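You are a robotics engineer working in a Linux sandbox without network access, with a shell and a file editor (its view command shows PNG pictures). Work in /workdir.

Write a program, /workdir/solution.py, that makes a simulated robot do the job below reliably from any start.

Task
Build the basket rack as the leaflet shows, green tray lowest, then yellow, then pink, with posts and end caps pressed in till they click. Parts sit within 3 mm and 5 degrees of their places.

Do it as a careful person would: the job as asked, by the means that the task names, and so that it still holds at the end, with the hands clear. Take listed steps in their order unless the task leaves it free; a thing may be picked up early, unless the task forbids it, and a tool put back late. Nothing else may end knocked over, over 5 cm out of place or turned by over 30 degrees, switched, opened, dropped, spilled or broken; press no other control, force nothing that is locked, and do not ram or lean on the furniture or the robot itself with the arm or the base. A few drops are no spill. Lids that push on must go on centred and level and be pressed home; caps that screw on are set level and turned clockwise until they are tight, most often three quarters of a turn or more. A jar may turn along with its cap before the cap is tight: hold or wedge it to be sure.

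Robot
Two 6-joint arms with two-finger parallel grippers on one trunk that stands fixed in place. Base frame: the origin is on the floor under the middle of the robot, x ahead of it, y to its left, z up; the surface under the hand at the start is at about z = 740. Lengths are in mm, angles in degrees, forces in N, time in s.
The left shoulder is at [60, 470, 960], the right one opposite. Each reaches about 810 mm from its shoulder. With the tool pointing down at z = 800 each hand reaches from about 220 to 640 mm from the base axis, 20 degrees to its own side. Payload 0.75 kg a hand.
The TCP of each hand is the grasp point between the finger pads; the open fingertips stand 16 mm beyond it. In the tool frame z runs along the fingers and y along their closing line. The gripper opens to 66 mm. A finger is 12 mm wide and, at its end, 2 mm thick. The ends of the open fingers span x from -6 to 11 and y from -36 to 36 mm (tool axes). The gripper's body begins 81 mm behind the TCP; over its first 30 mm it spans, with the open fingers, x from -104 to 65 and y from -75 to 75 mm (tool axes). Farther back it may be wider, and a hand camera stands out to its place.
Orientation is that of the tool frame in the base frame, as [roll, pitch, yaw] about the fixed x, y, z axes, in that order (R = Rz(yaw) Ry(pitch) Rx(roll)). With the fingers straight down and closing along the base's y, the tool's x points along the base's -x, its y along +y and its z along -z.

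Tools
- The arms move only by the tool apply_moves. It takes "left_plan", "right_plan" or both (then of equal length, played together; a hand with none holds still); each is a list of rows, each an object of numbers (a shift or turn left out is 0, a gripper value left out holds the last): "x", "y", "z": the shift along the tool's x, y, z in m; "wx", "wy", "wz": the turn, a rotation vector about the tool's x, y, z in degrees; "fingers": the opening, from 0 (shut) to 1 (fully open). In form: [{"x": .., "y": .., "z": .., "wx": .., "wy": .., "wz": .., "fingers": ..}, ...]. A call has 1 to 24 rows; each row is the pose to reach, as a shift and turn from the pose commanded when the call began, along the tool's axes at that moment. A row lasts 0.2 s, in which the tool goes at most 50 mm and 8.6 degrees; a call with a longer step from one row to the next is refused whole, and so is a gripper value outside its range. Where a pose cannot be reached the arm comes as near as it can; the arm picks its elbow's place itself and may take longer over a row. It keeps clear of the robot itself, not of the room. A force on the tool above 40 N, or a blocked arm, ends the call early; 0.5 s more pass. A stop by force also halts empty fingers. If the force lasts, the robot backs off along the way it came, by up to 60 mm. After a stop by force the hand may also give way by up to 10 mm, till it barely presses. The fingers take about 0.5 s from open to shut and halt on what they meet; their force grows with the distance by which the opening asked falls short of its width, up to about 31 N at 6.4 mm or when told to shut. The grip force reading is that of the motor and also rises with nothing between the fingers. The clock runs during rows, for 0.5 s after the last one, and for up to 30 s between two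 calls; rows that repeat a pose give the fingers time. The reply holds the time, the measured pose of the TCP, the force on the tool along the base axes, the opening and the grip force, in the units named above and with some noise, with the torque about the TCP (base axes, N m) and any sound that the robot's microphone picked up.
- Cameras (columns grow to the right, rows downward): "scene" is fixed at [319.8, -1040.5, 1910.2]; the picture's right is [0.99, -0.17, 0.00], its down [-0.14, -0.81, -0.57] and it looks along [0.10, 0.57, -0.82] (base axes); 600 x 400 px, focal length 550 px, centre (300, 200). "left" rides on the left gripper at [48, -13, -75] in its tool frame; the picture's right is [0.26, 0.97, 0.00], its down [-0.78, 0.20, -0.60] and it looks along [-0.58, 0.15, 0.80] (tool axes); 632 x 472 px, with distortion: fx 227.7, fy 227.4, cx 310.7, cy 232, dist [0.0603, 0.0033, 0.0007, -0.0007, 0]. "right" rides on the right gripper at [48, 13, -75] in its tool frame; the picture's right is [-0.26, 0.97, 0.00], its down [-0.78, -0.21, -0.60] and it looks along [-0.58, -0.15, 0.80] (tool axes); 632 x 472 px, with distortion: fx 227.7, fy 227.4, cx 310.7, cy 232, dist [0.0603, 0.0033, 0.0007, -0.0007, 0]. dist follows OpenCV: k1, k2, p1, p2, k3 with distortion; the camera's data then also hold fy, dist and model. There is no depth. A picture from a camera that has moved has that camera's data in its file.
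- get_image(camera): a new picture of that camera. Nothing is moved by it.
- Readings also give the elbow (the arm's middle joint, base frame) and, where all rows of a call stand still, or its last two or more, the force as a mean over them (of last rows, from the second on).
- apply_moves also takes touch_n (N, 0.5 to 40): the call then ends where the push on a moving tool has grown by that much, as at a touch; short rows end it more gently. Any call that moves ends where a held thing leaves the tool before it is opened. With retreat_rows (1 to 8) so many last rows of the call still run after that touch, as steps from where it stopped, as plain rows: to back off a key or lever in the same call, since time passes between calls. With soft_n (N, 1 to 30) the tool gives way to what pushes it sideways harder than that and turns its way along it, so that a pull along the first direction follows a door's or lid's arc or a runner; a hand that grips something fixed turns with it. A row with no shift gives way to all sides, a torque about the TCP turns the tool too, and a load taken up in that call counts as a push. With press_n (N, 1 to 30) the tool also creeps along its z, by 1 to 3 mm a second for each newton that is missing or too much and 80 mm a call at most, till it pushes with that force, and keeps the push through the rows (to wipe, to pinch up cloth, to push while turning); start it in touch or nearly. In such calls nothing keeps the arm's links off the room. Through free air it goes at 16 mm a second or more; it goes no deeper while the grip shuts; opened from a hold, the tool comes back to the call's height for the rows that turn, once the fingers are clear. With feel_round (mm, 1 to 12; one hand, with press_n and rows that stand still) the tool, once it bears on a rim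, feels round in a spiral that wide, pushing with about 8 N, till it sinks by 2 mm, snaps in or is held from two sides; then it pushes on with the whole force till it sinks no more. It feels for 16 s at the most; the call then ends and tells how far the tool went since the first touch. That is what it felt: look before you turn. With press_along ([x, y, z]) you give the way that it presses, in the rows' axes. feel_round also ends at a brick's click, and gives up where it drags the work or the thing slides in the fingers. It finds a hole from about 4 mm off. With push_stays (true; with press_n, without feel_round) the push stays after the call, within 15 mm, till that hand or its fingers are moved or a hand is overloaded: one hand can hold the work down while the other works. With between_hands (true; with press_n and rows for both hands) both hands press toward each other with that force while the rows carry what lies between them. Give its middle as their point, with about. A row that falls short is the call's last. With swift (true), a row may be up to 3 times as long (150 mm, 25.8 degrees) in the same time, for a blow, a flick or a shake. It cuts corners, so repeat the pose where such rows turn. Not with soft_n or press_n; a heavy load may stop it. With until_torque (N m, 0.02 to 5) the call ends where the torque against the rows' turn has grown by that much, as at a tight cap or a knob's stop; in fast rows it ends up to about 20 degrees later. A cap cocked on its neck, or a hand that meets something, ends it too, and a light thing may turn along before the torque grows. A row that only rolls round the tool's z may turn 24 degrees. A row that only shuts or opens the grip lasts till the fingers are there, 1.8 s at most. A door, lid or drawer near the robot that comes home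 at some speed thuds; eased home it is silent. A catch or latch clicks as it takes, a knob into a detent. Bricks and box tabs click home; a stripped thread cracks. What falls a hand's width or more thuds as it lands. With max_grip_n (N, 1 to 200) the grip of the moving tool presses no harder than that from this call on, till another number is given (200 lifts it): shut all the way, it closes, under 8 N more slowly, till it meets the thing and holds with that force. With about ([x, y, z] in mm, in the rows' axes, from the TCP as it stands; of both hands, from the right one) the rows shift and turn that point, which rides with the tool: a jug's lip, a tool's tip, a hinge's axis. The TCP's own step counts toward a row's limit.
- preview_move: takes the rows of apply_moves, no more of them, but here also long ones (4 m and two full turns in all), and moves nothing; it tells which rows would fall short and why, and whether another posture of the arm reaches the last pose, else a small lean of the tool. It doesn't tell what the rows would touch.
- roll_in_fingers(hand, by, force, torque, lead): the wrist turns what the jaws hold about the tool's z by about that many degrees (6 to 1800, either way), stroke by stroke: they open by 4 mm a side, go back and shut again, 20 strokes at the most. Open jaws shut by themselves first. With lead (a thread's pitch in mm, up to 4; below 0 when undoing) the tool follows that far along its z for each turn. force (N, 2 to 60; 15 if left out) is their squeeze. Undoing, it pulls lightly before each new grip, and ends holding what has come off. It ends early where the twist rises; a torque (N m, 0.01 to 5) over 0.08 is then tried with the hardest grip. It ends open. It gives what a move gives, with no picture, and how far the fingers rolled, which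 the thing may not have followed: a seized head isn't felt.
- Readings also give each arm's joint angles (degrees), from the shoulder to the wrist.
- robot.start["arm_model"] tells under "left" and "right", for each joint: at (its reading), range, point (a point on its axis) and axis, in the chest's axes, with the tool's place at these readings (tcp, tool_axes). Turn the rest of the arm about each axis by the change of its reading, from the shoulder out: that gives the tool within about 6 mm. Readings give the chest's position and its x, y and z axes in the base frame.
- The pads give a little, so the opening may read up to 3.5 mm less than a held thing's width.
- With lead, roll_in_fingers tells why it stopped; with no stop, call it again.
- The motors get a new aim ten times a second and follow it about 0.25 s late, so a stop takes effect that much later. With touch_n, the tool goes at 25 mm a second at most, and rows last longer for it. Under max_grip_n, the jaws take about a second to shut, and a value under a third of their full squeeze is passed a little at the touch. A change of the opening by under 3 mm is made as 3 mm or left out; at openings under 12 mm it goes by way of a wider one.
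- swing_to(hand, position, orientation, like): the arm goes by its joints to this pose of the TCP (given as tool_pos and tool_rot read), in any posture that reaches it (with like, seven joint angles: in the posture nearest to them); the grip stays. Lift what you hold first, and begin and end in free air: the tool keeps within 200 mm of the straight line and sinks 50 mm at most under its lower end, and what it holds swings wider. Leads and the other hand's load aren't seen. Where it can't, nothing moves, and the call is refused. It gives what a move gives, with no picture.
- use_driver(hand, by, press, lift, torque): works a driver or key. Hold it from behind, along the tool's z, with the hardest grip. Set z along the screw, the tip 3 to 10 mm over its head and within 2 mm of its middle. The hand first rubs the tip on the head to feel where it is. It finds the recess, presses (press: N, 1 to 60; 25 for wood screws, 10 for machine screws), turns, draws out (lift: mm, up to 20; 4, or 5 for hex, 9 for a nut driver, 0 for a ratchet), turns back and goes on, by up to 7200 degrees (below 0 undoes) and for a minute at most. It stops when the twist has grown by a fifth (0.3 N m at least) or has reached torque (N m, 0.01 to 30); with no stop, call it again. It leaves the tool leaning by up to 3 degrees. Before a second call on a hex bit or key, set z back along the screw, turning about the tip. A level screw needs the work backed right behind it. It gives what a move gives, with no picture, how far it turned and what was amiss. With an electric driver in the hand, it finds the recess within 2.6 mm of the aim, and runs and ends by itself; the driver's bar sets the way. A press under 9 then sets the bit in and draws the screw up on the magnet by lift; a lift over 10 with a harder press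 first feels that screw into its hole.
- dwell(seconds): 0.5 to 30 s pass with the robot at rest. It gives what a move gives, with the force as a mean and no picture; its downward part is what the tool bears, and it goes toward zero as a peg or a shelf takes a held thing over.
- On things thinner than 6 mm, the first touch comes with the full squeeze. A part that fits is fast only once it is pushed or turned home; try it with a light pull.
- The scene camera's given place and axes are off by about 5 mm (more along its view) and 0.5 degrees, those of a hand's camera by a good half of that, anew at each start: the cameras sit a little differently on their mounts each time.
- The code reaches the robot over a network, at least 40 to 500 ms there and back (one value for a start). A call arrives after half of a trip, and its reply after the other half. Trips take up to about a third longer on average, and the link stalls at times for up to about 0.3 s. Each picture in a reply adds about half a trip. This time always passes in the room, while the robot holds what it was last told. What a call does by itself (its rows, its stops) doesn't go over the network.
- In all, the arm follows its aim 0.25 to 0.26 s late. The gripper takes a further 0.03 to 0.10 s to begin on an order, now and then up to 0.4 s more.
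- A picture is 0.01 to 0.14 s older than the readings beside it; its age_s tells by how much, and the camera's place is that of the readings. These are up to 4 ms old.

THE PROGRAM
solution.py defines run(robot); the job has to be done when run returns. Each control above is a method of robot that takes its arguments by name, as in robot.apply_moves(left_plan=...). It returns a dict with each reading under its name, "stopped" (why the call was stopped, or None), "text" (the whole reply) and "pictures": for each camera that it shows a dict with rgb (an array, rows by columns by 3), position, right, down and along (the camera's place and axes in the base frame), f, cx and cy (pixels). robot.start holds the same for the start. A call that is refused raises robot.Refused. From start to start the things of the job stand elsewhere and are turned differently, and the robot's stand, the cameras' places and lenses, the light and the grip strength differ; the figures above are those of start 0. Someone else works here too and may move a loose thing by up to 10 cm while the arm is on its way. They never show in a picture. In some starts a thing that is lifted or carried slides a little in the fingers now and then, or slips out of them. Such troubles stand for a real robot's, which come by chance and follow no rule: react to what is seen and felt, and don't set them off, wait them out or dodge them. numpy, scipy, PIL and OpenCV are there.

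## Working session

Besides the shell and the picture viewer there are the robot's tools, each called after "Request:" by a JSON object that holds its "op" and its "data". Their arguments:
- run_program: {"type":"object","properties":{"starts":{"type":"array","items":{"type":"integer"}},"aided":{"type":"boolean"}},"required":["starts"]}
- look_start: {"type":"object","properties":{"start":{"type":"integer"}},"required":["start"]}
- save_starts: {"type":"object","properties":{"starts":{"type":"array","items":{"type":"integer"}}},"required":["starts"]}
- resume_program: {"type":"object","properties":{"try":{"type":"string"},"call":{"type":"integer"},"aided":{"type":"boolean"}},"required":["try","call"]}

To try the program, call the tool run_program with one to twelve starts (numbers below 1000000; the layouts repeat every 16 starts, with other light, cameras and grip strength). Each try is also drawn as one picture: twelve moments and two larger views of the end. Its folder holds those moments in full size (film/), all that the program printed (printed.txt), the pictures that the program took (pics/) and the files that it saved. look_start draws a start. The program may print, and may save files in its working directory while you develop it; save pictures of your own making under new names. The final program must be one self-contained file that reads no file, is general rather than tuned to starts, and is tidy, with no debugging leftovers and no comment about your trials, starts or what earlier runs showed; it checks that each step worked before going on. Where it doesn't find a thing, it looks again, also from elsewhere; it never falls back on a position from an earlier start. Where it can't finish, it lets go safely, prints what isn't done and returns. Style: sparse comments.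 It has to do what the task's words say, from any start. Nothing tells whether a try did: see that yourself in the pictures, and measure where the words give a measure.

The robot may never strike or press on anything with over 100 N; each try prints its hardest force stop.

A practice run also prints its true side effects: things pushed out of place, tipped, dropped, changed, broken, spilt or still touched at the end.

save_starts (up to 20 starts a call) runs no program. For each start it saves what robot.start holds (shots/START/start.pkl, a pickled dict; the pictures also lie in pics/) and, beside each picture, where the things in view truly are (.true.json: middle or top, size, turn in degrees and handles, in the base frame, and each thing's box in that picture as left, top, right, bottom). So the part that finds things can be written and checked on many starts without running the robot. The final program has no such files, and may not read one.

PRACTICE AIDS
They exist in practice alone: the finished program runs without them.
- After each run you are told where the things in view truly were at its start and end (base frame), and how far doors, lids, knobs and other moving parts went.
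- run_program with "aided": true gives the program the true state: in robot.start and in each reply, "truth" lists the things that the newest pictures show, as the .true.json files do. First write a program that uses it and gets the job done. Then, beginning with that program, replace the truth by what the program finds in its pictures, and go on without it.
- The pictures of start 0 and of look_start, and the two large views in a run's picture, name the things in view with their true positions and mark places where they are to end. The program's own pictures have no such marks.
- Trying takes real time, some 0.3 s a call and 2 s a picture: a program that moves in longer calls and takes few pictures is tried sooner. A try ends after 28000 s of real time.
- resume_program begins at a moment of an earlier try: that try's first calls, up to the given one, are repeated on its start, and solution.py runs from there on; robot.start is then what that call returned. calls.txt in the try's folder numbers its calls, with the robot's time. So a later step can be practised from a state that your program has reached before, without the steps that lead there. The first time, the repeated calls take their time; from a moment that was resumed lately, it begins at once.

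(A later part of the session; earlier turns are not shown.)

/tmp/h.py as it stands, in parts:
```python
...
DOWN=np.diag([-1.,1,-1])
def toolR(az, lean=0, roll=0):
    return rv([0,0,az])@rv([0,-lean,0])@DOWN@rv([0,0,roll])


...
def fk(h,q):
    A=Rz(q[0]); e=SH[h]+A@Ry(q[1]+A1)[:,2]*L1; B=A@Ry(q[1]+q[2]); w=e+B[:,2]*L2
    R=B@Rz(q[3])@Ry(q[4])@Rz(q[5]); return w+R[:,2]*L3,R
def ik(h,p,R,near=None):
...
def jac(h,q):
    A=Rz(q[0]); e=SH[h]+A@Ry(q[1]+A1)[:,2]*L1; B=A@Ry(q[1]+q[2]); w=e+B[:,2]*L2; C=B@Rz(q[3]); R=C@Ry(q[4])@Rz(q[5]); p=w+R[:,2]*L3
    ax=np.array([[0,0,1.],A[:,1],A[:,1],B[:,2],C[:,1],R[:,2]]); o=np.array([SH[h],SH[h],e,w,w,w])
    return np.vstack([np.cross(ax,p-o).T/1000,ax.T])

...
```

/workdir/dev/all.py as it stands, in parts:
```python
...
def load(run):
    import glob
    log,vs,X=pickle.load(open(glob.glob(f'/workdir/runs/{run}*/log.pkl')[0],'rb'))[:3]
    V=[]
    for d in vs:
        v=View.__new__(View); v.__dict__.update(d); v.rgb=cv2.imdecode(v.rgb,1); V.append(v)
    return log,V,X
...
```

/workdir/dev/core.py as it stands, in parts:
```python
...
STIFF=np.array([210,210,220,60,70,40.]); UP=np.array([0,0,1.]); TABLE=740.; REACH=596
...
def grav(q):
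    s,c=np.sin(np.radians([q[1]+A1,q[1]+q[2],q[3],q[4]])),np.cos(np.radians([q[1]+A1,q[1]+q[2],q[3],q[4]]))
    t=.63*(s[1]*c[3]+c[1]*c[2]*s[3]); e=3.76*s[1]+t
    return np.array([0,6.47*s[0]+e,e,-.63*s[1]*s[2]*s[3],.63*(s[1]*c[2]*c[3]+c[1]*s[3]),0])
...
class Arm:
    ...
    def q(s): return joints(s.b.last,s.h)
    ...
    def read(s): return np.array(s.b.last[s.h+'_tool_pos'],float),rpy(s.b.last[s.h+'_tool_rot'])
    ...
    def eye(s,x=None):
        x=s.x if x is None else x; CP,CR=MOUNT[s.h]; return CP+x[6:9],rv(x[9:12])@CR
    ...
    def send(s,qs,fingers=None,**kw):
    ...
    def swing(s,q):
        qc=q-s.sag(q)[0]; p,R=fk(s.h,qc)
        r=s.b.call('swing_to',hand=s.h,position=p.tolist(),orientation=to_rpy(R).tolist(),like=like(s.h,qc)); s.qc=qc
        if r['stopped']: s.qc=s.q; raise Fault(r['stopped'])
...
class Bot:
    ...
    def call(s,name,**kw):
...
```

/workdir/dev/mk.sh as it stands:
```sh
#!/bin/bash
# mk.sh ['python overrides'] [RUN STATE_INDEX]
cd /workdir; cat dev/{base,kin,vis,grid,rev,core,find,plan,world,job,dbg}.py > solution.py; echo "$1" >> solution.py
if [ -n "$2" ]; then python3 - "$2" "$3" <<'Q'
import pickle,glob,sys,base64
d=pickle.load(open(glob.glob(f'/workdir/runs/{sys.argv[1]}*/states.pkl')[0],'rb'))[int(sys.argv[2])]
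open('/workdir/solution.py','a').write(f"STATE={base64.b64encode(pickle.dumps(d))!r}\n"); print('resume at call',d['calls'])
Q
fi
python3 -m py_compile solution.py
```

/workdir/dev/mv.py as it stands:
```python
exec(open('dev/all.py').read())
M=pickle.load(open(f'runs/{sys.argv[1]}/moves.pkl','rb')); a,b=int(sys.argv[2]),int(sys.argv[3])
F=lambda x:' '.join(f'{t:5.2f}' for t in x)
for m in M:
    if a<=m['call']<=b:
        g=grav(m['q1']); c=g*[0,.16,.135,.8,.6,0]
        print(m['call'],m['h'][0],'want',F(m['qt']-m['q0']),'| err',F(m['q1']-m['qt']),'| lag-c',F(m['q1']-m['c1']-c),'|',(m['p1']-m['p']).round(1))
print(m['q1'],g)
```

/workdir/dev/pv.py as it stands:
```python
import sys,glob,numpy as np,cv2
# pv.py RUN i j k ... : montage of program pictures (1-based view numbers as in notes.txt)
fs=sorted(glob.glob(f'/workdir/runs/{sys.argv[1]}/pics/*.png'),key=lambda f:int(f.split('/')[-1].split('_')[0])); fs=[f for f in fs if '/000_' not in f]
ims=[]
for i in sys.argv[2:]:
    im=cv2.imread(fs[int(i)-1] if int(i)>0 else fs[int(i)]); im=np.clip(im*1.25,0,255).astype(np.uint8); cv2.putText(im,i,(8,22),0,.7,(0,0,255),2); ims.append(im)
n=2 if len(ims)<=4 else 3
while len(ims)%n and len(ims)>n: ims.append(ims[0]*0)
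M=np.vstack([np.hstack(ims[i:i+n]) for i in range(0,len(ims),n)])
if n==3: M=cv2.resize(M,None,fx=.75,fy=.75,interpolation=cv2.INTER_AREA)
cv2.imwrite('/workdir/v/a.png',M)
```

```bash
cd /workdir; cat > /tmp/d.py <<'P'
exec(open('dev/all.py').read())
log,V,X=load('017_start0'); M=pickle.load(open('runs/017_start0/moves.pkl','rb'))
F=lambda x:' '.join(f'{t:5.2f}' for t in x)
for h in ('left','right'):
    L=[];T=[];G=[]
    for m in M:
        if m['h']!=h: continue
        r=log[m['call']-1][2]; q=m['q1']; f=np.r_[r[h+'_force'],r[h+'_torque']]; t=jac(h,q).T@f
        L.append(q-m['c1']); T.append(t); G.append(grav(q))
        if h=='left' and 176<m['call']<185 or 292<m['call']<305: print(m['call'],'lag',F(L[-1]-G[-1]*[0,.16,.135,.8,.6,0]),' tau/K',F(np.degrees(t/STIFF)))
    L,T,G=map(np.array,(L,T,G))
    for j in range(6):
        A=np.column_stack([T[:,j],G[:,j],np.ones(len(L))]); x=np.linalg.lstsq(A,L[:,j],rcond=None)[0]; print(h,j,x.round(3),'K',round(57.3/x[0]),'res',np.std(L[:,j]-A@x).round(2),'std',np.std(L[:,j]).round(2))
for i in range(303,312): r=log[i][2]; print(log[i][0],r['time_s'],r['left_tool_pos'],r['left_joint angles'],r['left_force'])
P
python3 /tmp/d.py
```

```text
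177 lag  0.05 -1.08  0.94 -0.40 -0.35  0.68  tau/K  0.04 -0.02  0.27 -0.21  0.78  0.07
179 lag -0.06 -0.98  0.93 -0.17 -0.08  0.48  tau/K  0.25 -0.02  0.32 -0.15  1.00  0.01
180 lag  0.38  0.47  0.53  0.05 -0.43 -0.40  tau/K -0.29  0.17 -0.25  0.03 -0.99 -0.01
181 lag  0.45 -0.88  0.88 -0.20 -0.30 -0.15  tau/K  0.20 -0.15  0.08  0.06  0.50 -0.04
182 lag -0.14 -0.98  1.10  0.04 -0.33  0.15  tau/K  0.05  0.01  0.28 -0.26  0.76  0.00
183 lag  0.15 -0.69  0.50  0.17 -0.14  0.32  tau/K  0.25  0.15  0.41 -0.18  0.98  0.11
184 lag  0.26  0.96 -0.24 -0.02  0.13  0.17  tau/K -0.32  0.17 -0.28  0.13 -1.12  0.11
293 lag -0.26 -0.53 -0.64  0.67  0.79 -0.27  tau/K -0.18 -0.11 -0.07 -0.08  0.02 -0.01
294 lag -0.35 -0.53  0.15  0.73 -0.14 -0.42  tau/K  0.11 -0.22 -0.22  0.07 -0.29  0.02
295 lag -0.16  0.46  0.93 -0.06 -0.29  0.36  tau/K  0.05  0.36  0.25  0.25  0.17 -0.02
296 lag  0.35  0.73  0.33  0.07  0.36  0.43  tau/K  0.00  0.48  0.22  0.27  0.12  0.15
298 lag  0.26  0.65 -0.16  0.41  0.11 -0.18  tau/K  0.08  0.32 -0.11  0.18 -0.52  0.12
299 lag -0.26  0.52  0.28  0.14  0.23  0.23  tau/K  0.04  0.44  0.38  0.33  0.43  0.06
300 lag -0.21  0.27  0.40  0.03  0.09  0.30  tau/K  0.18  0.29  0.17  0.34  0.12  0.11
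302 lag  0.13  0.07  0.53  0.70  0.03 -0.05  tau/K -0.00  0.38  0.35  0.29  0.49  0.12
303 lag  0.23 -0.33  0.61  0.44 -0.15 -0.00  tau/K -0.13  0.19  0.32  0.13  0.57  0.02
304 lag  0.27 -0.37 -0.05 -0.02 -0.05  0.50  tau/K  0.03  0.11  0.16  0.18  0.27  0.06
left 0 [0.04 0.   0.08] K 1423 res 0.23 std 0.23
left 1 [0.4  0.1  0.42] K 143 res 0.61 std 0.86
left 2 [ 0.35 -0.06  0.79] K 165 res 0.32 std 0.5
left 3 [-0.28  1.64  0.21] K -205 res 0.25 std 0.48
left 4 [ 0.01  1.24 -0.03] K 11218 res 0.24 std 0.31
left 5 [ 3.49  0.   -0.03] K 16 res 0.37 std 0.4
right 0 [0.04 0.   0.01] K 1359 res 0.22 std 0.22
right 1 [ 0.79  0.26 -1.01] K 73 res 0.57 std 0.9
right 2 [ 0.39 -0.07  0.6 ] K 145 res 0.37 std 0.48
right 3 [-0.34  0.9  -0.01] K -167 res 0.23 std 0.37
right 4 [0.03 1.35 0.09] K 2048 res 0.24 std 0.26
right 5 [ 5.19  0.   -0.01] K 11 res 0.29 std 0.35
apply_moves 510.3 [579.6, 100.3, 899.3] [30.2, 41.1, 0.0, 66.1, 25.8, 41.9, 24.6] [-1.2, 1.1, -0.4]Traceback (most recent call last):
  File "/tmp/d.py", line 14, in <module>
    for i in range(303,312): r=log[i][2]; print(log[i][0],r['time_s'],r['left_tool_pos'],r['left_joint angles'],r['left_force'])
                                                          ~^^^^^^^^^^
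KeyError: 'time_s'
```

```bash
cd /workdir; cat dev/e5.py | cut -c1-220; head -c 2500 runs/007_start0/printed.txt
```

```text
def quickcal(b,h,cols,trays,P):
    a=b.arm[h]
    for p,R in P:
        p=np.array(p,float)
        if h=='left': M=np.diag([1.,-1,1]); p=M@p; R=M@R@M
        a.swing(ik(h,p,R)); v=a.look()
        for k,col in enumerate(cols):
            t=b.trays[k]; g=find_grid(v,col,np.array([t[0],t[1],740.]),Rz(t[2]))
            if g and g['n']>60 and g['margin']>5: b.obs.append((v,k,g['R'].T@(v.p-g['p']),g['R'].T@v.R))
CAL=[([470,-250,900],toolR(25,0)),([450,-200,930],toolR(60,-15)),([500,-300,880],toolR(-30,-5)),([560,-200,930],toolR(30,25)),
     ([540,-280,900],toolR(90,35)),([520,-120,900],toolR(-10,35)),([580,-200,900],toolR(45,40,150))]
def run(robot):
    np.set_printoptions(precision=1,suppress=True,linewidth=170)
    b=Bot(robot); a=b.arm['right']; l=b.arm['left']
    b.trays=[np.array([572,-160,-90.]),np.array([585,183,-81.]),np.array([572,-475,-90.])]
    l.swing(ik('left',[300,400,1020],toolR(0,10)))
    quickcal(b,'right',['green','yellow','pink'],b.trays,CAL)
    b.calibrate(); print(a.x)
    t=b.trays[0]; off=np.r_[t[:2]-[572,-160],0]
    R=toolR(0,45); P=np.array([412,-283,812.])+off
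    a.swing(a.joints_for(P+[-30,0,80],R,ik('right',P,R))); a.look()
    a.servo(P+[-30,0,30],R,verbose=True); a.look()
    a.servo(P,R,verbose=True); a.look()
    r=a.grip(0); print(r['text']); a.look()
    a.line(P+[0,0,70],R); a.look()
    H=np.array([t[0],t[1],740])+Rz(t[2])@[126.2,-73.9,44]; print(H)
    g=812-744
    for dz in (30,12,4):
        a.servo(H+[0,0,g+dz],R,verbose=True); a.look()
    a.line(H+[0,0,g-8],R,step=4); print(a.pose()[0]-H-[0,0,g],a.force()); a.look()
    q0=a.qc.copy(); J=jac('right',a.q); K=np.array([100,100,100,60,60,30.])
    for F in range(3,34,3):
        dq=np.degrees(J.T@[0,0,-F,0,0,0]/K)
        r=a.send([q0+dq]*2); print(F,a.pose()[0]-H-[0,0,g],a.force(),r['right_torque'],a.q-a.qc,a.width())
    a.look()
    a.send([q0+dq*.5,q0,q0]); print(a.pose()[0]-H-[0,0,g],a.force())
    a.grip(1); a.line(a.pose()[0]+[-40,0,40],R); a.look()
    b.save()
cal rms [0.1 0.1 0.4 0.1 0.1 0.1] [[ 576.6 -165.   -90.5]
 [ 593.2  178.9  -81.7]
 [ 574.  -480.3  -90.5]]
[-0.   0.1  0.3 -1.4 -0.5  1.8  0.8 -3.3  3.2  0.3 -0.1  0.1 -0.  -0.   1.2 -0.2 -0.3  0.2  1.2  0.   0. ]
```

```bash
cd /workdir; cat > /tmp/x.py <<'P'
def run(robot):
    b=Bot(robot); BOT[0]=b; a=b.arm['left']; r=b.arm['right']
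    r.swing(ik('right',[300,-520,1050],DOWN)); q0=ik('left',[560,100,960],toolR(-50,38,10)); a.swing(q0); c0=a.qc.copy()
    F=lambda x:' '.join(f'{t:5.2f}' for t in x); out=[f'{q0.round(1)} {grav(q0).round(2)}']
    def rec(tag): out.append(f'{tag:8s} cmd {(a.qc-c0)[0]:5.2f} lag '+F(a.q-a.qc))
    rec('swing')
    for i in range(5): a.send([c0]); rec('zero')
    for t in (.5,1,3,8): b.call('dwell',seconds=t); rec(f'dwell{t}')
    for i in range(5): a.send([c0+2,c0+2,c0,c0]); rec('from+')
    for i in range(3): a.send([c0+2,c0+2,c0+1.5,c0+1,c0+.5,c0,c0,c0,c0]); rec('slow+')
    for t in (.5,1,3): b.call('dwell',seconds=t); rec(f'dwell{t}')
    for i in range(4): a.send([c0-2,c0-2,c0,c0]); rec('from-')
    for i in range(1,11): a.send([c0+.2*i]); rec('up')
    for i in range(9,-6,-1): a.send([c0+.2*i]); rec('down')
    w=np.array([.4,1.3,1,.6,.6,.6])
    for i in range(4): a.send([c0+w*k*(-1)**(j+i) for j,k in enumerate((2,1.6,1.2,.9,.6,.3))]+[c0,c0]); rec('dither')
    open('notes.txt','w').write('\n'.join(out)+'\n')
P
dev/mk.sh "$(cat /tmp/x.py)"
```

```text
(no output)
```

Request:
{"op": "run_program", "data": {"starts": [0], "aided": true}}

```text
start 0: the program ran to its end; ended at 95 s after 55 calls; force stops 0; side effects: none; picture: runs/018_start0/film.png
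truly, at the start (base frame, mm): basket tray middle [572.0, -160.0, 762.0], turned -90.0 degrees; basket tray middle [585.0, 183.0, 762.0], turned -81.0 degrees; basket tray middle [572.0, -475.0, 762.0], turned -90.0 degrees; rack post middle [361.0, 139.0, 751.0], turned -162.0 degrees; rack post middle [412.0, 17.0, 786.0], turned -90.0 degrees; rack post middle [412.0, -38.0, 786.0], turned -90.0 degrees; rack post middle [457.0, -97.0, 751.0], turned 66.0 degrees; rack post middle [433.0, -171.0, 751.0], turned -63.0 degrees; rack post middle [412.0, -283.0, 786.0], turned -90.0 degrees; rack post middle [412.0, -338.0, 786.0], turned -90.0 degrees; rack post middle [406.0, -545.0, 751.0], turned -138.0 degrees; end cap middle [406.0, 231.0, 750.0], turned -120.0 degrees; end cap middle [446.0, 160.0, 750.0], turned 107.0 degrees; end cap middle [393.0, -447.0, 750.0], turned -100.0 degrees; end cap middle [342.0, -630.0, 750.0], turned 91.0 degrees
truly, at the end (base frame, mm): basket tray middle [572.0, -160.0, 762.0], turned -90.0 degrees; basket tray middle [585.0, 183.0, 762.0], turned -81.0 degrees; basket tray middle [572.0, -475.0, 762.0], turned -90.0 degrees; rack post middle [361.0, 139.0, 751.0], turned -162.0 degrees; rack post middle [412.0, 17.0, 786.0], turned -90.0 degrees; rack post middle [412.0, -38.0, 786.0], turned -90.0 degrees; rack post middle [457.0, -97.0, 751.0], turned 66.0 degrees; rack post middle [433.0, -171.0, 751.0], turned -63.0 degrees; rack post middle [412.0, -283.0, 786.0], turned -90.0 degrees; rack post middle [412.0, -338.0, 786.0], turned -90.0 degrees; rack post middle [406.0, -545.0, 751.0], turned -138.0 degrees; end cap middle [406.0, 231.0, 750.0], turned -120.0 degrees; end cap middle [446.0, 160.0, 750.0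], turned 107.0 degrees; end cap middle [393.0, -447.0, 750.0], turned -100.0 degrees; end cap middle [342.0, -630.0, 750.0], turned 91.0 degrees
```

```bash
cd /workdir; cat runs/018_start0/notes.txt
```

```text
[-33.2  32.1  70.4 -15.5  41.8  35. ] [0.   8.49 4.04 0.11 0.35 0.  ]
swing    cmd  0.00 lag -0.17  0.68  0.07  0.35  0.62 -0.42
zero     cmd  0.00 lag -0.17  0.78  0.07  0.35  0.52 -0.42
zero     cmd  0.00 lag -0.17  0.78  0.07  0.35  0.52 -0.42
zero     cmd  0.00 lag -0.17  0.78  0.17  0.35  0.52 -0.42
zero     cmd  0.00 lag -0.17  0.78  0.17  0.35  0.52 -0.42
zero     cmd  0.00 lag -0.17  0.78  0.17  0.35  0.52 -0.42
dwell0.5 cmd  0.00 lag -0.07  0.88  0.17  0.35  0.52 -0.32
dwell1   cmd  0.00 lag -0.07  0.88  0.17  0.35  0.52 -0.32
dwell3   cmd  0.00 lag -0.07  0.88  0.17  0.35  0.52 -0.32
dwell8   cmd  0.00 lag -0.07  0.98  0.17  0.25  0.52 -0.32
from+    cmd  0.00 lag  0.03  2.18  0.87  0.35  0.52  0.28
from+    cmd  0.00 lag  0.33  2.18  0.87 -0.05  0.62  0.48
from+    cmd  0.00 lag  0.43  2.08  0.77  0.05  0.22  0.38
from+    cmd  0.00 lag  0.13  1.98  0.87  0.35  0.32 -0.02
from+    cmd  0.00 lag  0.13  2.38  0.57  0.45  0.62  0.18
slow+    cmd  0.00 lag  0.13  2.38  0.57  0.25  0.32 -0.12
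slow+    cmd  0.00 lag  0.13  2.18  0.87  0.15  0.22 -0.12
slow+    cmd  0.00 lag  0.23  2.18  0.67  0.45  0.52 -0.02
dwell0.5 cmd  0.00 lag  0.23  2.18  0.67  0.45  0.42 -0.02
dwell1   cmd  0.00 lag  0.23  2.18  0.57  0.45  0.42 -0.02
dwell3   cmd  0.00 lag  0.13  2.08  0.57  0.45  0.42 -0.02
from-    cmd  0.00 lag -0.27  0.78 -0.13  0.15  0.12 -0.22
from-    cmd  0.00 lag  0.03  0.88 -0.53 -0.25  0.72  0.08
from-    cmd  0.00 lag -0.17  0.98 -0.13 -0.15  0.02 -0.02
from-    cmd  0.00 lag -0.17  1.08 -0.43  0.15  0.42 -0.32
up       cmd  0.20 lag -0.27  0.98 -0.33 -0.05  0.32 -0.12
up       cmd  0.40 lag -0.17  0.88 -0.13 -0.25  0.22  0.18
up       cmd  0.60 lag -0.37  0.88  0.07  0.15  0.12 -0.12
up       cmd  0.80 lag -0.27  0.78  0.27  0.35  0.42 -0.32
up       cmd  1.00 lag -0.27  0.58  0.27 -0.15  0.22 -0.02
up       cmd  1.20 lag -0.27  0.68  0.27 -0.35  0.22  0.18
up       cmd  1.40 lag -0.37  0.68  0.07 -0.05  0.12 -0.12
up       cmd  1.60 lag -0.17  0.78 -0.03 -0.25  0.02  0.08
up       cmd  1.80 lag -0.37  0.68 -0.03  0.05  0.12 -0.02
up       cmd  2.00 lag -0.37  0.58  0.17  0.15 -0.08 -0.22
down     cmd  1.80 lag -0.17  0.98  0.37  0.25  0.52 -0.22
down     cmd  1.60 lag  0.03  1.18  0.47  0.45  0.52 -0.02
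down     cmd  1.40 lag  0.23  1.38  0.57  0.15  0.72  0.18
down     cmd  1.20 lag  0.23  1.58  0.37  0.15  0.62  0.28
down     cmd  1.00 lag  0.23  1.78  0.57  0.15  0.32  0.48
down     cmd  0.80 lag  0.13  1.98  0.67  0.65  0.42 -0.32
down     cmd  0.60 lag  0.33  2.18  0.77  0.45  0.42 -0.22
down     cmd  0.40 lag  0.23  2.28  0.37  0.45  0.82 -0.22
down     cmd  0.20 lag  0.13  2.08  0.57  0.45  0.22 -0.02
down     cmd  0.00 lag  0.23  2.28  0.77  0.35  0.22  0.08
down     cmd -0.20 lag  0.33  2.38  0.57  0.35  0.52  0.08
down     cmd -0.40 lag  0.23  2.38  0.47  0.45  0.32  0.18
down     cmd -0.60 lag  0.23  2.38  0.67  0.45  0.52  0.18
down     cmd -0.80 lag  0.23  2.28  0.77  0.25  0.52  0.28
down     cmd -1.00 lag  0.33  2.38  0.57  0.25  0.72  0.38
dither   cmd  0.00 lag -0.17  1.58  0.57 -0.15 -0.18  0.08
dither   cmd  0.00 lag -0.17  1.28  0.47 -0.05  0.32 -0.02
dither   cmd  0.00 lag  0.13  1.38  0.67  0.05  0.12  0.18
dither   cmd  0.00 lag  0.03  1.48  0.27  0.35  0.42  0.08
```

```bash
cd /workdir; cat > /tmp/x.py <<'P'
def run(robot):
    b=Bot(robot); BOT[0]=b; a=b.arm['left']; r=b.arm['right']
    r.swing(ik('right',[300,-520,1050],DOWN)); q0=ik('left',[560,100,960],toolR(-50,38,10)); a.swing(q0); c0=a.qc.copy()
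    F=lambda x:' '.join(f'{t:5.2f}' for t in x); out=[]
    def series(tag,f,n=8):
        Q=[a.q-a.qc]
        for i in range(n): f(i); Q.append(a.q-a.qc)
        out.append(f'{tag:14s} rms change '+F(np.sqrt((np.diff(Q,axis=0)**2).mean(0)))+'  J4 '+' '.join(f'{q[3]:.1f}' for q in Q))
    e=np.eye(6)
    for d in (.002,.01,.03,.1,.3): series(f'J2 {d}',lambda i:a.send([a.qc+e[1]*d*(-1)**i]))
    series('J2 ramp .02x20',lambda i:a.send([a.qc+e[1]*.02*(k+1)*(-1)**i for k in range(20)]),6)
    series('J2 touch',lambda i:a.send([a.qc+e[1]*.3*(k+1)*(-1)**i for k in range(3)],touch_n=20))
    series('J2 hold6',lambda i:a.send([a.qc+e[1]*.9*(-1)**i]*6))
    series('J6 .3',lambda i:a.send([a.qc+e[5]*.3*(-1)**i]))
    series('grip',lambda i:a.send([a.qc],.5+.1*(i%2)),4)
    series('swing',lambda i:a.swing(q0+e[1]*(i%2)))
    open('notes.txt','w').write('\n'.join(out)+'\n')
P
dev/mk.sh "$(cat /tmp/x.py)"; ls runs/017_start0/film
```

```text
00_0s.png
01_26s.png
02_52s.png
03_90s.png
04_118s.png
05_154s.png
06_186s.png
07_236s.png
08_292s.png
09_364s.png
10_449s.png
11_547s.png
```

Request:
{"op": "resume_program", "data": {"try": "018_start0", "call": 1}}

```text
start 0: the program ran to its end; ended at 119 s after 84 calls; force stops 0; side effects: none; picture: runs/019_start0/film.png
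truly, at the start (base frame, mm): basket tray middle [572.0, -160.0, 762.0], turned -90.0 degrees; basket tray middle [585.0, 183.0, 762.0], turned -81.0 degrees; basket tray middle [572.0, -475.0, 762.0], turned -90.0 degrees; rack post middle [361.0, 139.0, 751.0], turned -162.0 degrees; rack post middle [412.0, 17.0, 786.0], turned -90.0 degrees; rack post middle [412.0, -38.0, 786.0], turned -90.0 degrees; rack post middle [457.0, -97.0, 751.0], turned 66.0 degrees; rack post middle [433.0, -171.0, 751.0], turned -63.0 degrees; rack post middle [412.0, -283.0, 786.0], turned -90.0 degrees; rack post middle [412.0, -338.0, 786.0], turned -90.0 degrees; rack post middle [406.0, -545.0, 751.0], turned -138.0 degrees; end cap middle [406.0, 231.0, 750.0], turned -120.0 degrees; end cap middle [446.0, 160.0, 750.0], turned 107.0 degrees; end cap middle [393.0, -447.0, 750.0], turned -100.0 degrees; end cap middle [342.0, -630.0, 750.0], turned 91.0 degrees
truly, at the end (base frame, mm): basket tray middle [572.0, -160.0, 762.0], turned -90.0 degrees; basket tray middle [585.0, 183.0, 762.0], turned -81.0 degrees; basket tray middle [572.0, -475.0, 762.0], turned -90.0 degrees; rack post middle [361.0, 139.0, 751.0], turned -162.0 degrees; rack post middle [412.0, 17.0, 786.0], turned -90.0 degrees; rack post middle [412.0, -38.0, 786.0], turned -90.0 degrees; rack post middle [457.0, -97.0, 751.0], turned 66.0 degrees; rack post middle [433.0, -171.0, 751.0], turned -63.0 degrees; rack post middle [412.0, -283.0, 786.0], turned -90.0 degrees; rack post middle [412.0, -338.0, 786.0], turned -90.0 degrees; rack post middle [406.0, -545.0, 751.0], turned -138.0 degrees; end cap middle [406.0, 231.0, 750.0], turned -120.0 degrees; end cap middle [446.0, 160.0, 750.0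], turned 107.0 degrees; end cap middle [393.0, -447.0, 750.0], turned -100.0 degrees; end cap middle [342.0, -630.0, 750.0], turned 91.0 degrees
```

```bash
cd /workdir; cat runs/019_start0/notes.txt
```

```text
J2 0.002       rms change  0.00  0.04  0.05  0.14  0.22  0.08  J4 0.4 -0.0 -0.0 -0.0 -0.0 -0.0 -0.0 -0.0 -0.0
J2 0.01        rms change  0.00  0.01  0.04  0.00  0.04  0.00  J4 -0.0 -0.0 -0.0 -0.0 -0.0 -0.0 -0.0 -0.0 -0.0
J2 0.03        rms change  0.00  0.03  0.00  0.00  0.00  0.00  J4 -0.0 -0.0 -0.0 -0.0 -0.0 -0.0 -0.0 -0.0 -0.0
J2 0.1         rms change  0.00  0.09  0.00  0.00  0.00  0.00  J4 -0.0 -0.0 -0.0 -0.0 -0.0 -0.0 -0.0 -0.0 -0.0
J2 0.3         rms change  0.05  0.29  0.08  0.11  0.23  0.04  J4 -0.0 -0.1 0.2 0.2 0.2 0.2 0.2 0.2 0.2
J2 ramp .02x20 rms change  0.00  0.42  0.04  0.07  0.52  0.00  J4 0.2 0.1 0.2 0.2 0.2 0.1 0.1
J2 touch       rms change  0.00  0.85  0.09  0.11  0.34  0.12  J4 0.1 0.1 0.1 0.1 0.3 0.1 0.2 0.2 0.2
J2 hold6       rms change  0.00  0.90  0.09  0.19  0.28  0.08  J4 0.2 -0.0 -0.0 -0.0 -0.1 -0.1 0.2 -0.2 -0.2
J6 .3          rms change  0.00  0.04  0.04  0.00  0.07  0.30  J4 -0.2 -0.2 -0.2 -0.2 -0.2 -0.2 -0.2 -0.2 -0.2
grip           rms change  0.05  0.05  0.00  0.32  0.29  0.10  J4 -0.2 -0.2 -0.0 -0.1 0.5
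swing          rms change  0.08  0.90  0.04  0.32  0.31  0.17  J4 0.5 0.5 -0.0 -0.1 0.5 0.5 0.1 0.2 0.3
```

View /workdir/runs/017_start0/film.png

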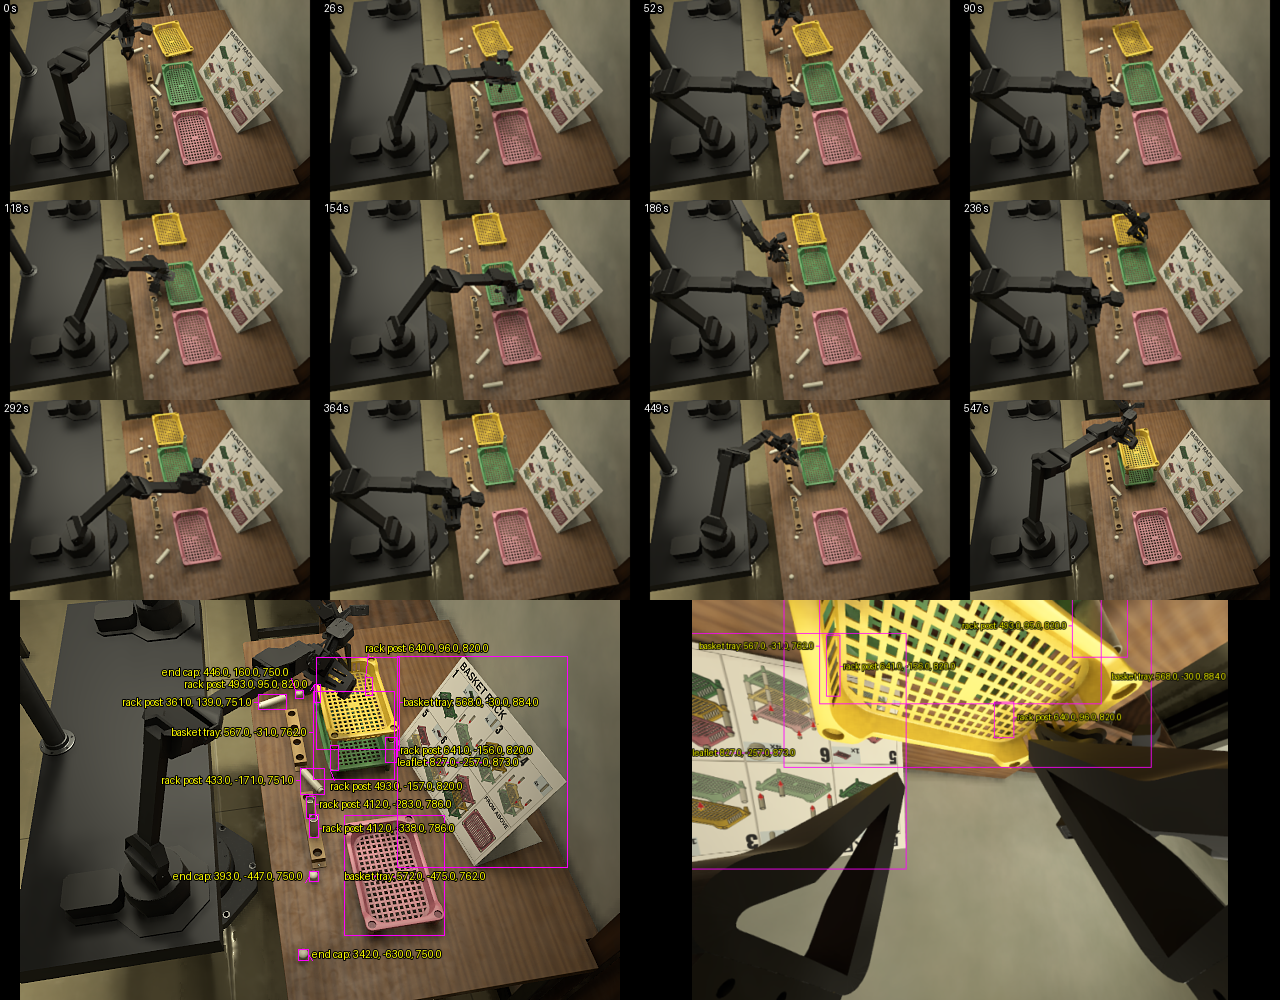

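```bash
cd /workdir
cat > /tmp/x.py <<'P'
def run(robot):
    b=Bot(robot); BOT[0]=b; a=b.arm['left']; r=b.arm['right']
    r.swing(ik('right',[300,-520,1050],DOWN)); q0=ik('left',[560,100,960],toolR(-50,38,10)); a.swing(q0); c0=a.qc.copy(); a.send([c0+.5]); a.send([c0])
    F=lambda x:' '.join(f'{t:5.2f}' for t in x); out=[]
    def series(tag,f,n=10):
        Q=[a.q-a.qc]; p=fk('left',a.qc)[0]
        for i in range(n): f(i); Q.append(a.q-a.qc)
        out.append(f'{tag:10s} {np.linalg.norm(fk("left",a.qc)[0]-p)/n:.1f}mm rms '+F(np.sqrt((np.diff(Q,axis=0)**2).mean(0)))+'  J4+J5 changes '+' '.join(f'{abs(q[3:5]).sum():.1f}' for q in np.diff(Q,axis=0)))
    e=np.eye(6)
    for d in (.08,-.12,.16,-.2,.25): series(f'J2 {d}',lambda i:a.send([a.qc+e[1]*d]),12)
    for d in (.4,-.8,1.5): series(f'J6 {d}',lambda i:a.send([a.qc+e[5]*d]),8)
    open('notes.txt','w').write('\n'.join(out)+'\n')
P
dev/mk.sh "$(cat /tmp/x.py)"
```

```text
(no output)
```

Request:
{"op": "resume_program", "data": {"try": "018_start0", "call": 1}}

```text
start 0: the program ran to its end; ended at 89 s after 88 calls; force stops 0; side effects: none; picture: runs/020_start0/film.png
truly, at the start (base frame, mm): basket tray middle [572.0, -160.0, 762.0], turned -90.0 degrees; basket tray middle [585.0, 183.0, 762.0], turned -81.0 degrees; basket tray middle [572.0, -475.0, 762.0], turned -90.0 degrees; rack post middle [361.0, 139.0, 751.0], turned -162.0 degrees; rack post middle [412.0, 17.0, 786.0], turned -90.0 degrees; rack post middle [412.0, -38.0, 786.0], turned -90.0 degrees; rack post middle [457.0, -97.0, 751.0], turned 66.0 degrees; rack post middle [433.0, -171.0, 751.0], turned -63.0 degrees; rack post middle [412.0, -283.0, 786.0], turned -90.0 degrees; rack post middle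 [412.0, -338.0, 786.0], turned -90.0 degrees; rack post middle [406.0, -545.0, 751.0], turned -138.0 degrees; end cap middle [406.0, 231.0, 750.0], turned -120.0 degrees; end cap middle [446.0, 160.0, 750.0], turned 107.0 degrees; end cap middle [393.0, -447.0, 750.0], turned -100.0 degrees; end cap middle [342.0, -630.0, 750.0], turned 91.0 degrees
truly, at the end (base frame, mm): basket tray middle [572.0, -160.0, 762.0], turned -90.0 degrees; basket tray middle [585.0, 183.0, 762.0], turned -81.0 degrees; basket tray middle [572.0, -475.0, 762.0], turned -90.0 degrees; rack post middle [361.0, 139.0, 751.0], turned -162.0 degrees; rack post middle [412.0, 17.0, 786.0], turned -90.0 degrees; rack post middle [412.0, -38.0, 786.0], turned -90.0 degrees; rack post middle [457.0, -97.0, 751.0], turned 66.0 degrees; rack post middle [433.0, -171.0, 751.0], turned -63.0 degrees; rack post middle [412.0, -283.0, 786.0], turned -90.0 degrees; rack post middle [412.0, -338.0, 786.0], turned -90.0 degrees; rack post middle [406.0, -545.0, 751.0], turned -138.0 degrees; end cap middle [406.0, 231.0, 750.0], turned -120.0 degrees; end cap middle [446.0, 160.0, 750.0], turned 107.0 degrees; end cap middle [393.0, -447.0, 750.0], turned -100.0 degrees; end cap middle [342.0, -630.0, 750.0], turned 91.0 degrees
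```

```bash
cd /workdir; cat runs/020_start0/notes.txt
```

```text
J2 0.08    0.9mm rms  0.04  0.07  0.04  0.15  0.26  0.06  J4+J5 changes 0.7 0.1 0.2 0.2 0.7 0.1 0.4 0.0 0.2 0.2 0.2 0.0
J2 -0.12   1.3mm rms  0.03  0.13  0.03  0.08  0.19  0.05  J4+J5 changes 0.0 0.0 0.1 0.3 0.3 0.2 0.1 0.2 0.2 0.6 0.2 0.1
J2 0.16    1.7mm rms  0.03  0.16  0.06  0.11  0.29  0.11  J4+J5 changes 0.0 0.0 0.4 0.5 0.2 0.5 0.7 0.3 0.1 0.4 0.0 0.5
J2 -0.2    2.2mm rms  0.03  0.18  0.03  0.11  0.25  0.00  J4+J5 changes 0.1 0.4 0.2 0.0 0.3 0.4 0.5 0.2 0.1 0.3 0.4 0.4
J2 0.25    2.7mm rms  0.00  0.21  0.08  0.17  0.16  0.14  J4+J5 changes 0.2 0.4 0.3 0.4 0.4 0.1 0.2 0.0 0.3 0.1 0.3 0.0
J6 0.4     0.0mm rms  0.00  0.05  0.04  0.17  0.14  0.14  J4+J5 changes 0.1 0.2 0.5 0.0 0.1 0.2 0.4 0.1
J6 -0.8    0.0mm rms  0.00  0.04  0.05  0.23  0.42  0.37  J4+J5 changes 0.3 0.8 0.8 0.6 0.5 0.7 0.3 0.2
J6 1.5     0.0mm rms  0.04  0.04  0.06  0.20  0.13  0.47  J4+J5 changes 0.3 0.6 0.1 0.2 0.3 0.3 0.3 0.0
```

```bash
cd /workdir; cat > dev/fitlag.py <<'P'
exec(open('dev/all.py').read())
import glob
for run in sys.argv[1:]:
  M=pickle.load(open(f'runs/{run}/moves.pkl','rb'))
  for h in ('left','right'):
    m=[x for x in M if x['h']==h and x.get('free',x['call']<288) and np.linalg.norm(x['p1']-x['p'])<6]
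    L=np.array([x['q1']-x['c1'] for x in m]); G=np.array([grav(x['q1']) for x in m]); D=np.array([x['qt']-x['q0'] for x in m])
    print(run,h,len(m),'rms err',np.sqrt((np.array([x['q1']-x['qt'] for x in m])**2).mean(0)),'tcp',np.sqrt((np.array([x['p1']-x['p'] for x in m])**2).mean(0)))
    for j in range(6):
        k=abs(D[:,j])>.4; c=G[k,j]*[0,.16,.135,.8,.6,0][j]
        if k.sum()<6: continue
        A=np.column_stack([np.ones(k.sum()),-np.sign(D[k,j])*(abs(G[k,j]) if j==1 else 1)]); x=np.linalg.lstsq(A,L[k,j]-c,rcond=None)[0]; r=L[k,j]-c-A@x
        print('  J',j+1,k.sum(),'bias %.2f w %.3f res %.2f'%(*x,r.std()),'corr with g %.2f'%(np.polyfit(G[k,j],r,1)[0] if G[k,j].std()>0 else 0))
P
python3 dev/fitlag.py 017_start0
```

```text
017_start0 left 43 rms err [0.1  0.15 0.25 0.26 0.21 0.34] tcp [0.77 1.2  1.63]
  J 1 13 bias 0.08 w 0.195 res 0.08 corr with g 0.00
  J 2 21 bias 0.07 w 0.098 res 0.14 corr with g -0.01
  J 3 21 bias 0.14 w 0.524 res 0.27 corr with g 0.69
  J 4 21 bias -0.06 w 0.316 res 0.23 corr with g 0.39
  J 5 22 bias 0.01 w 0.012 res 0.22 corr with g 0.44
  J 6 22 bias 0.13 w 0.422 res 0.32 corr with g 0.00
017_start0 right 33 rms err [0.09 0.2  0.25 0.18 0.28 0.24] tcp [1.15 0.74 1.72]
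  J 1 7 bias -0.07 w 0.193 res 0.10 corr with g 0.00
  J 2 20 bias 0.08 w 0.107 res 0.16 corr with g 0.05
  J 3 11 bias -0.05 w 0.310 res 0.34 corr with g -0.09
  J 4 14 bias -0.07 w 0.196 res 0.22 corr with g 0.21
  J 5 17 bias -0.05 w -0.075 res 0.25 corr with g 0.74
  J 6 19 bias 0.05 w 0.326 res 0.27 corr with g 0.00
```

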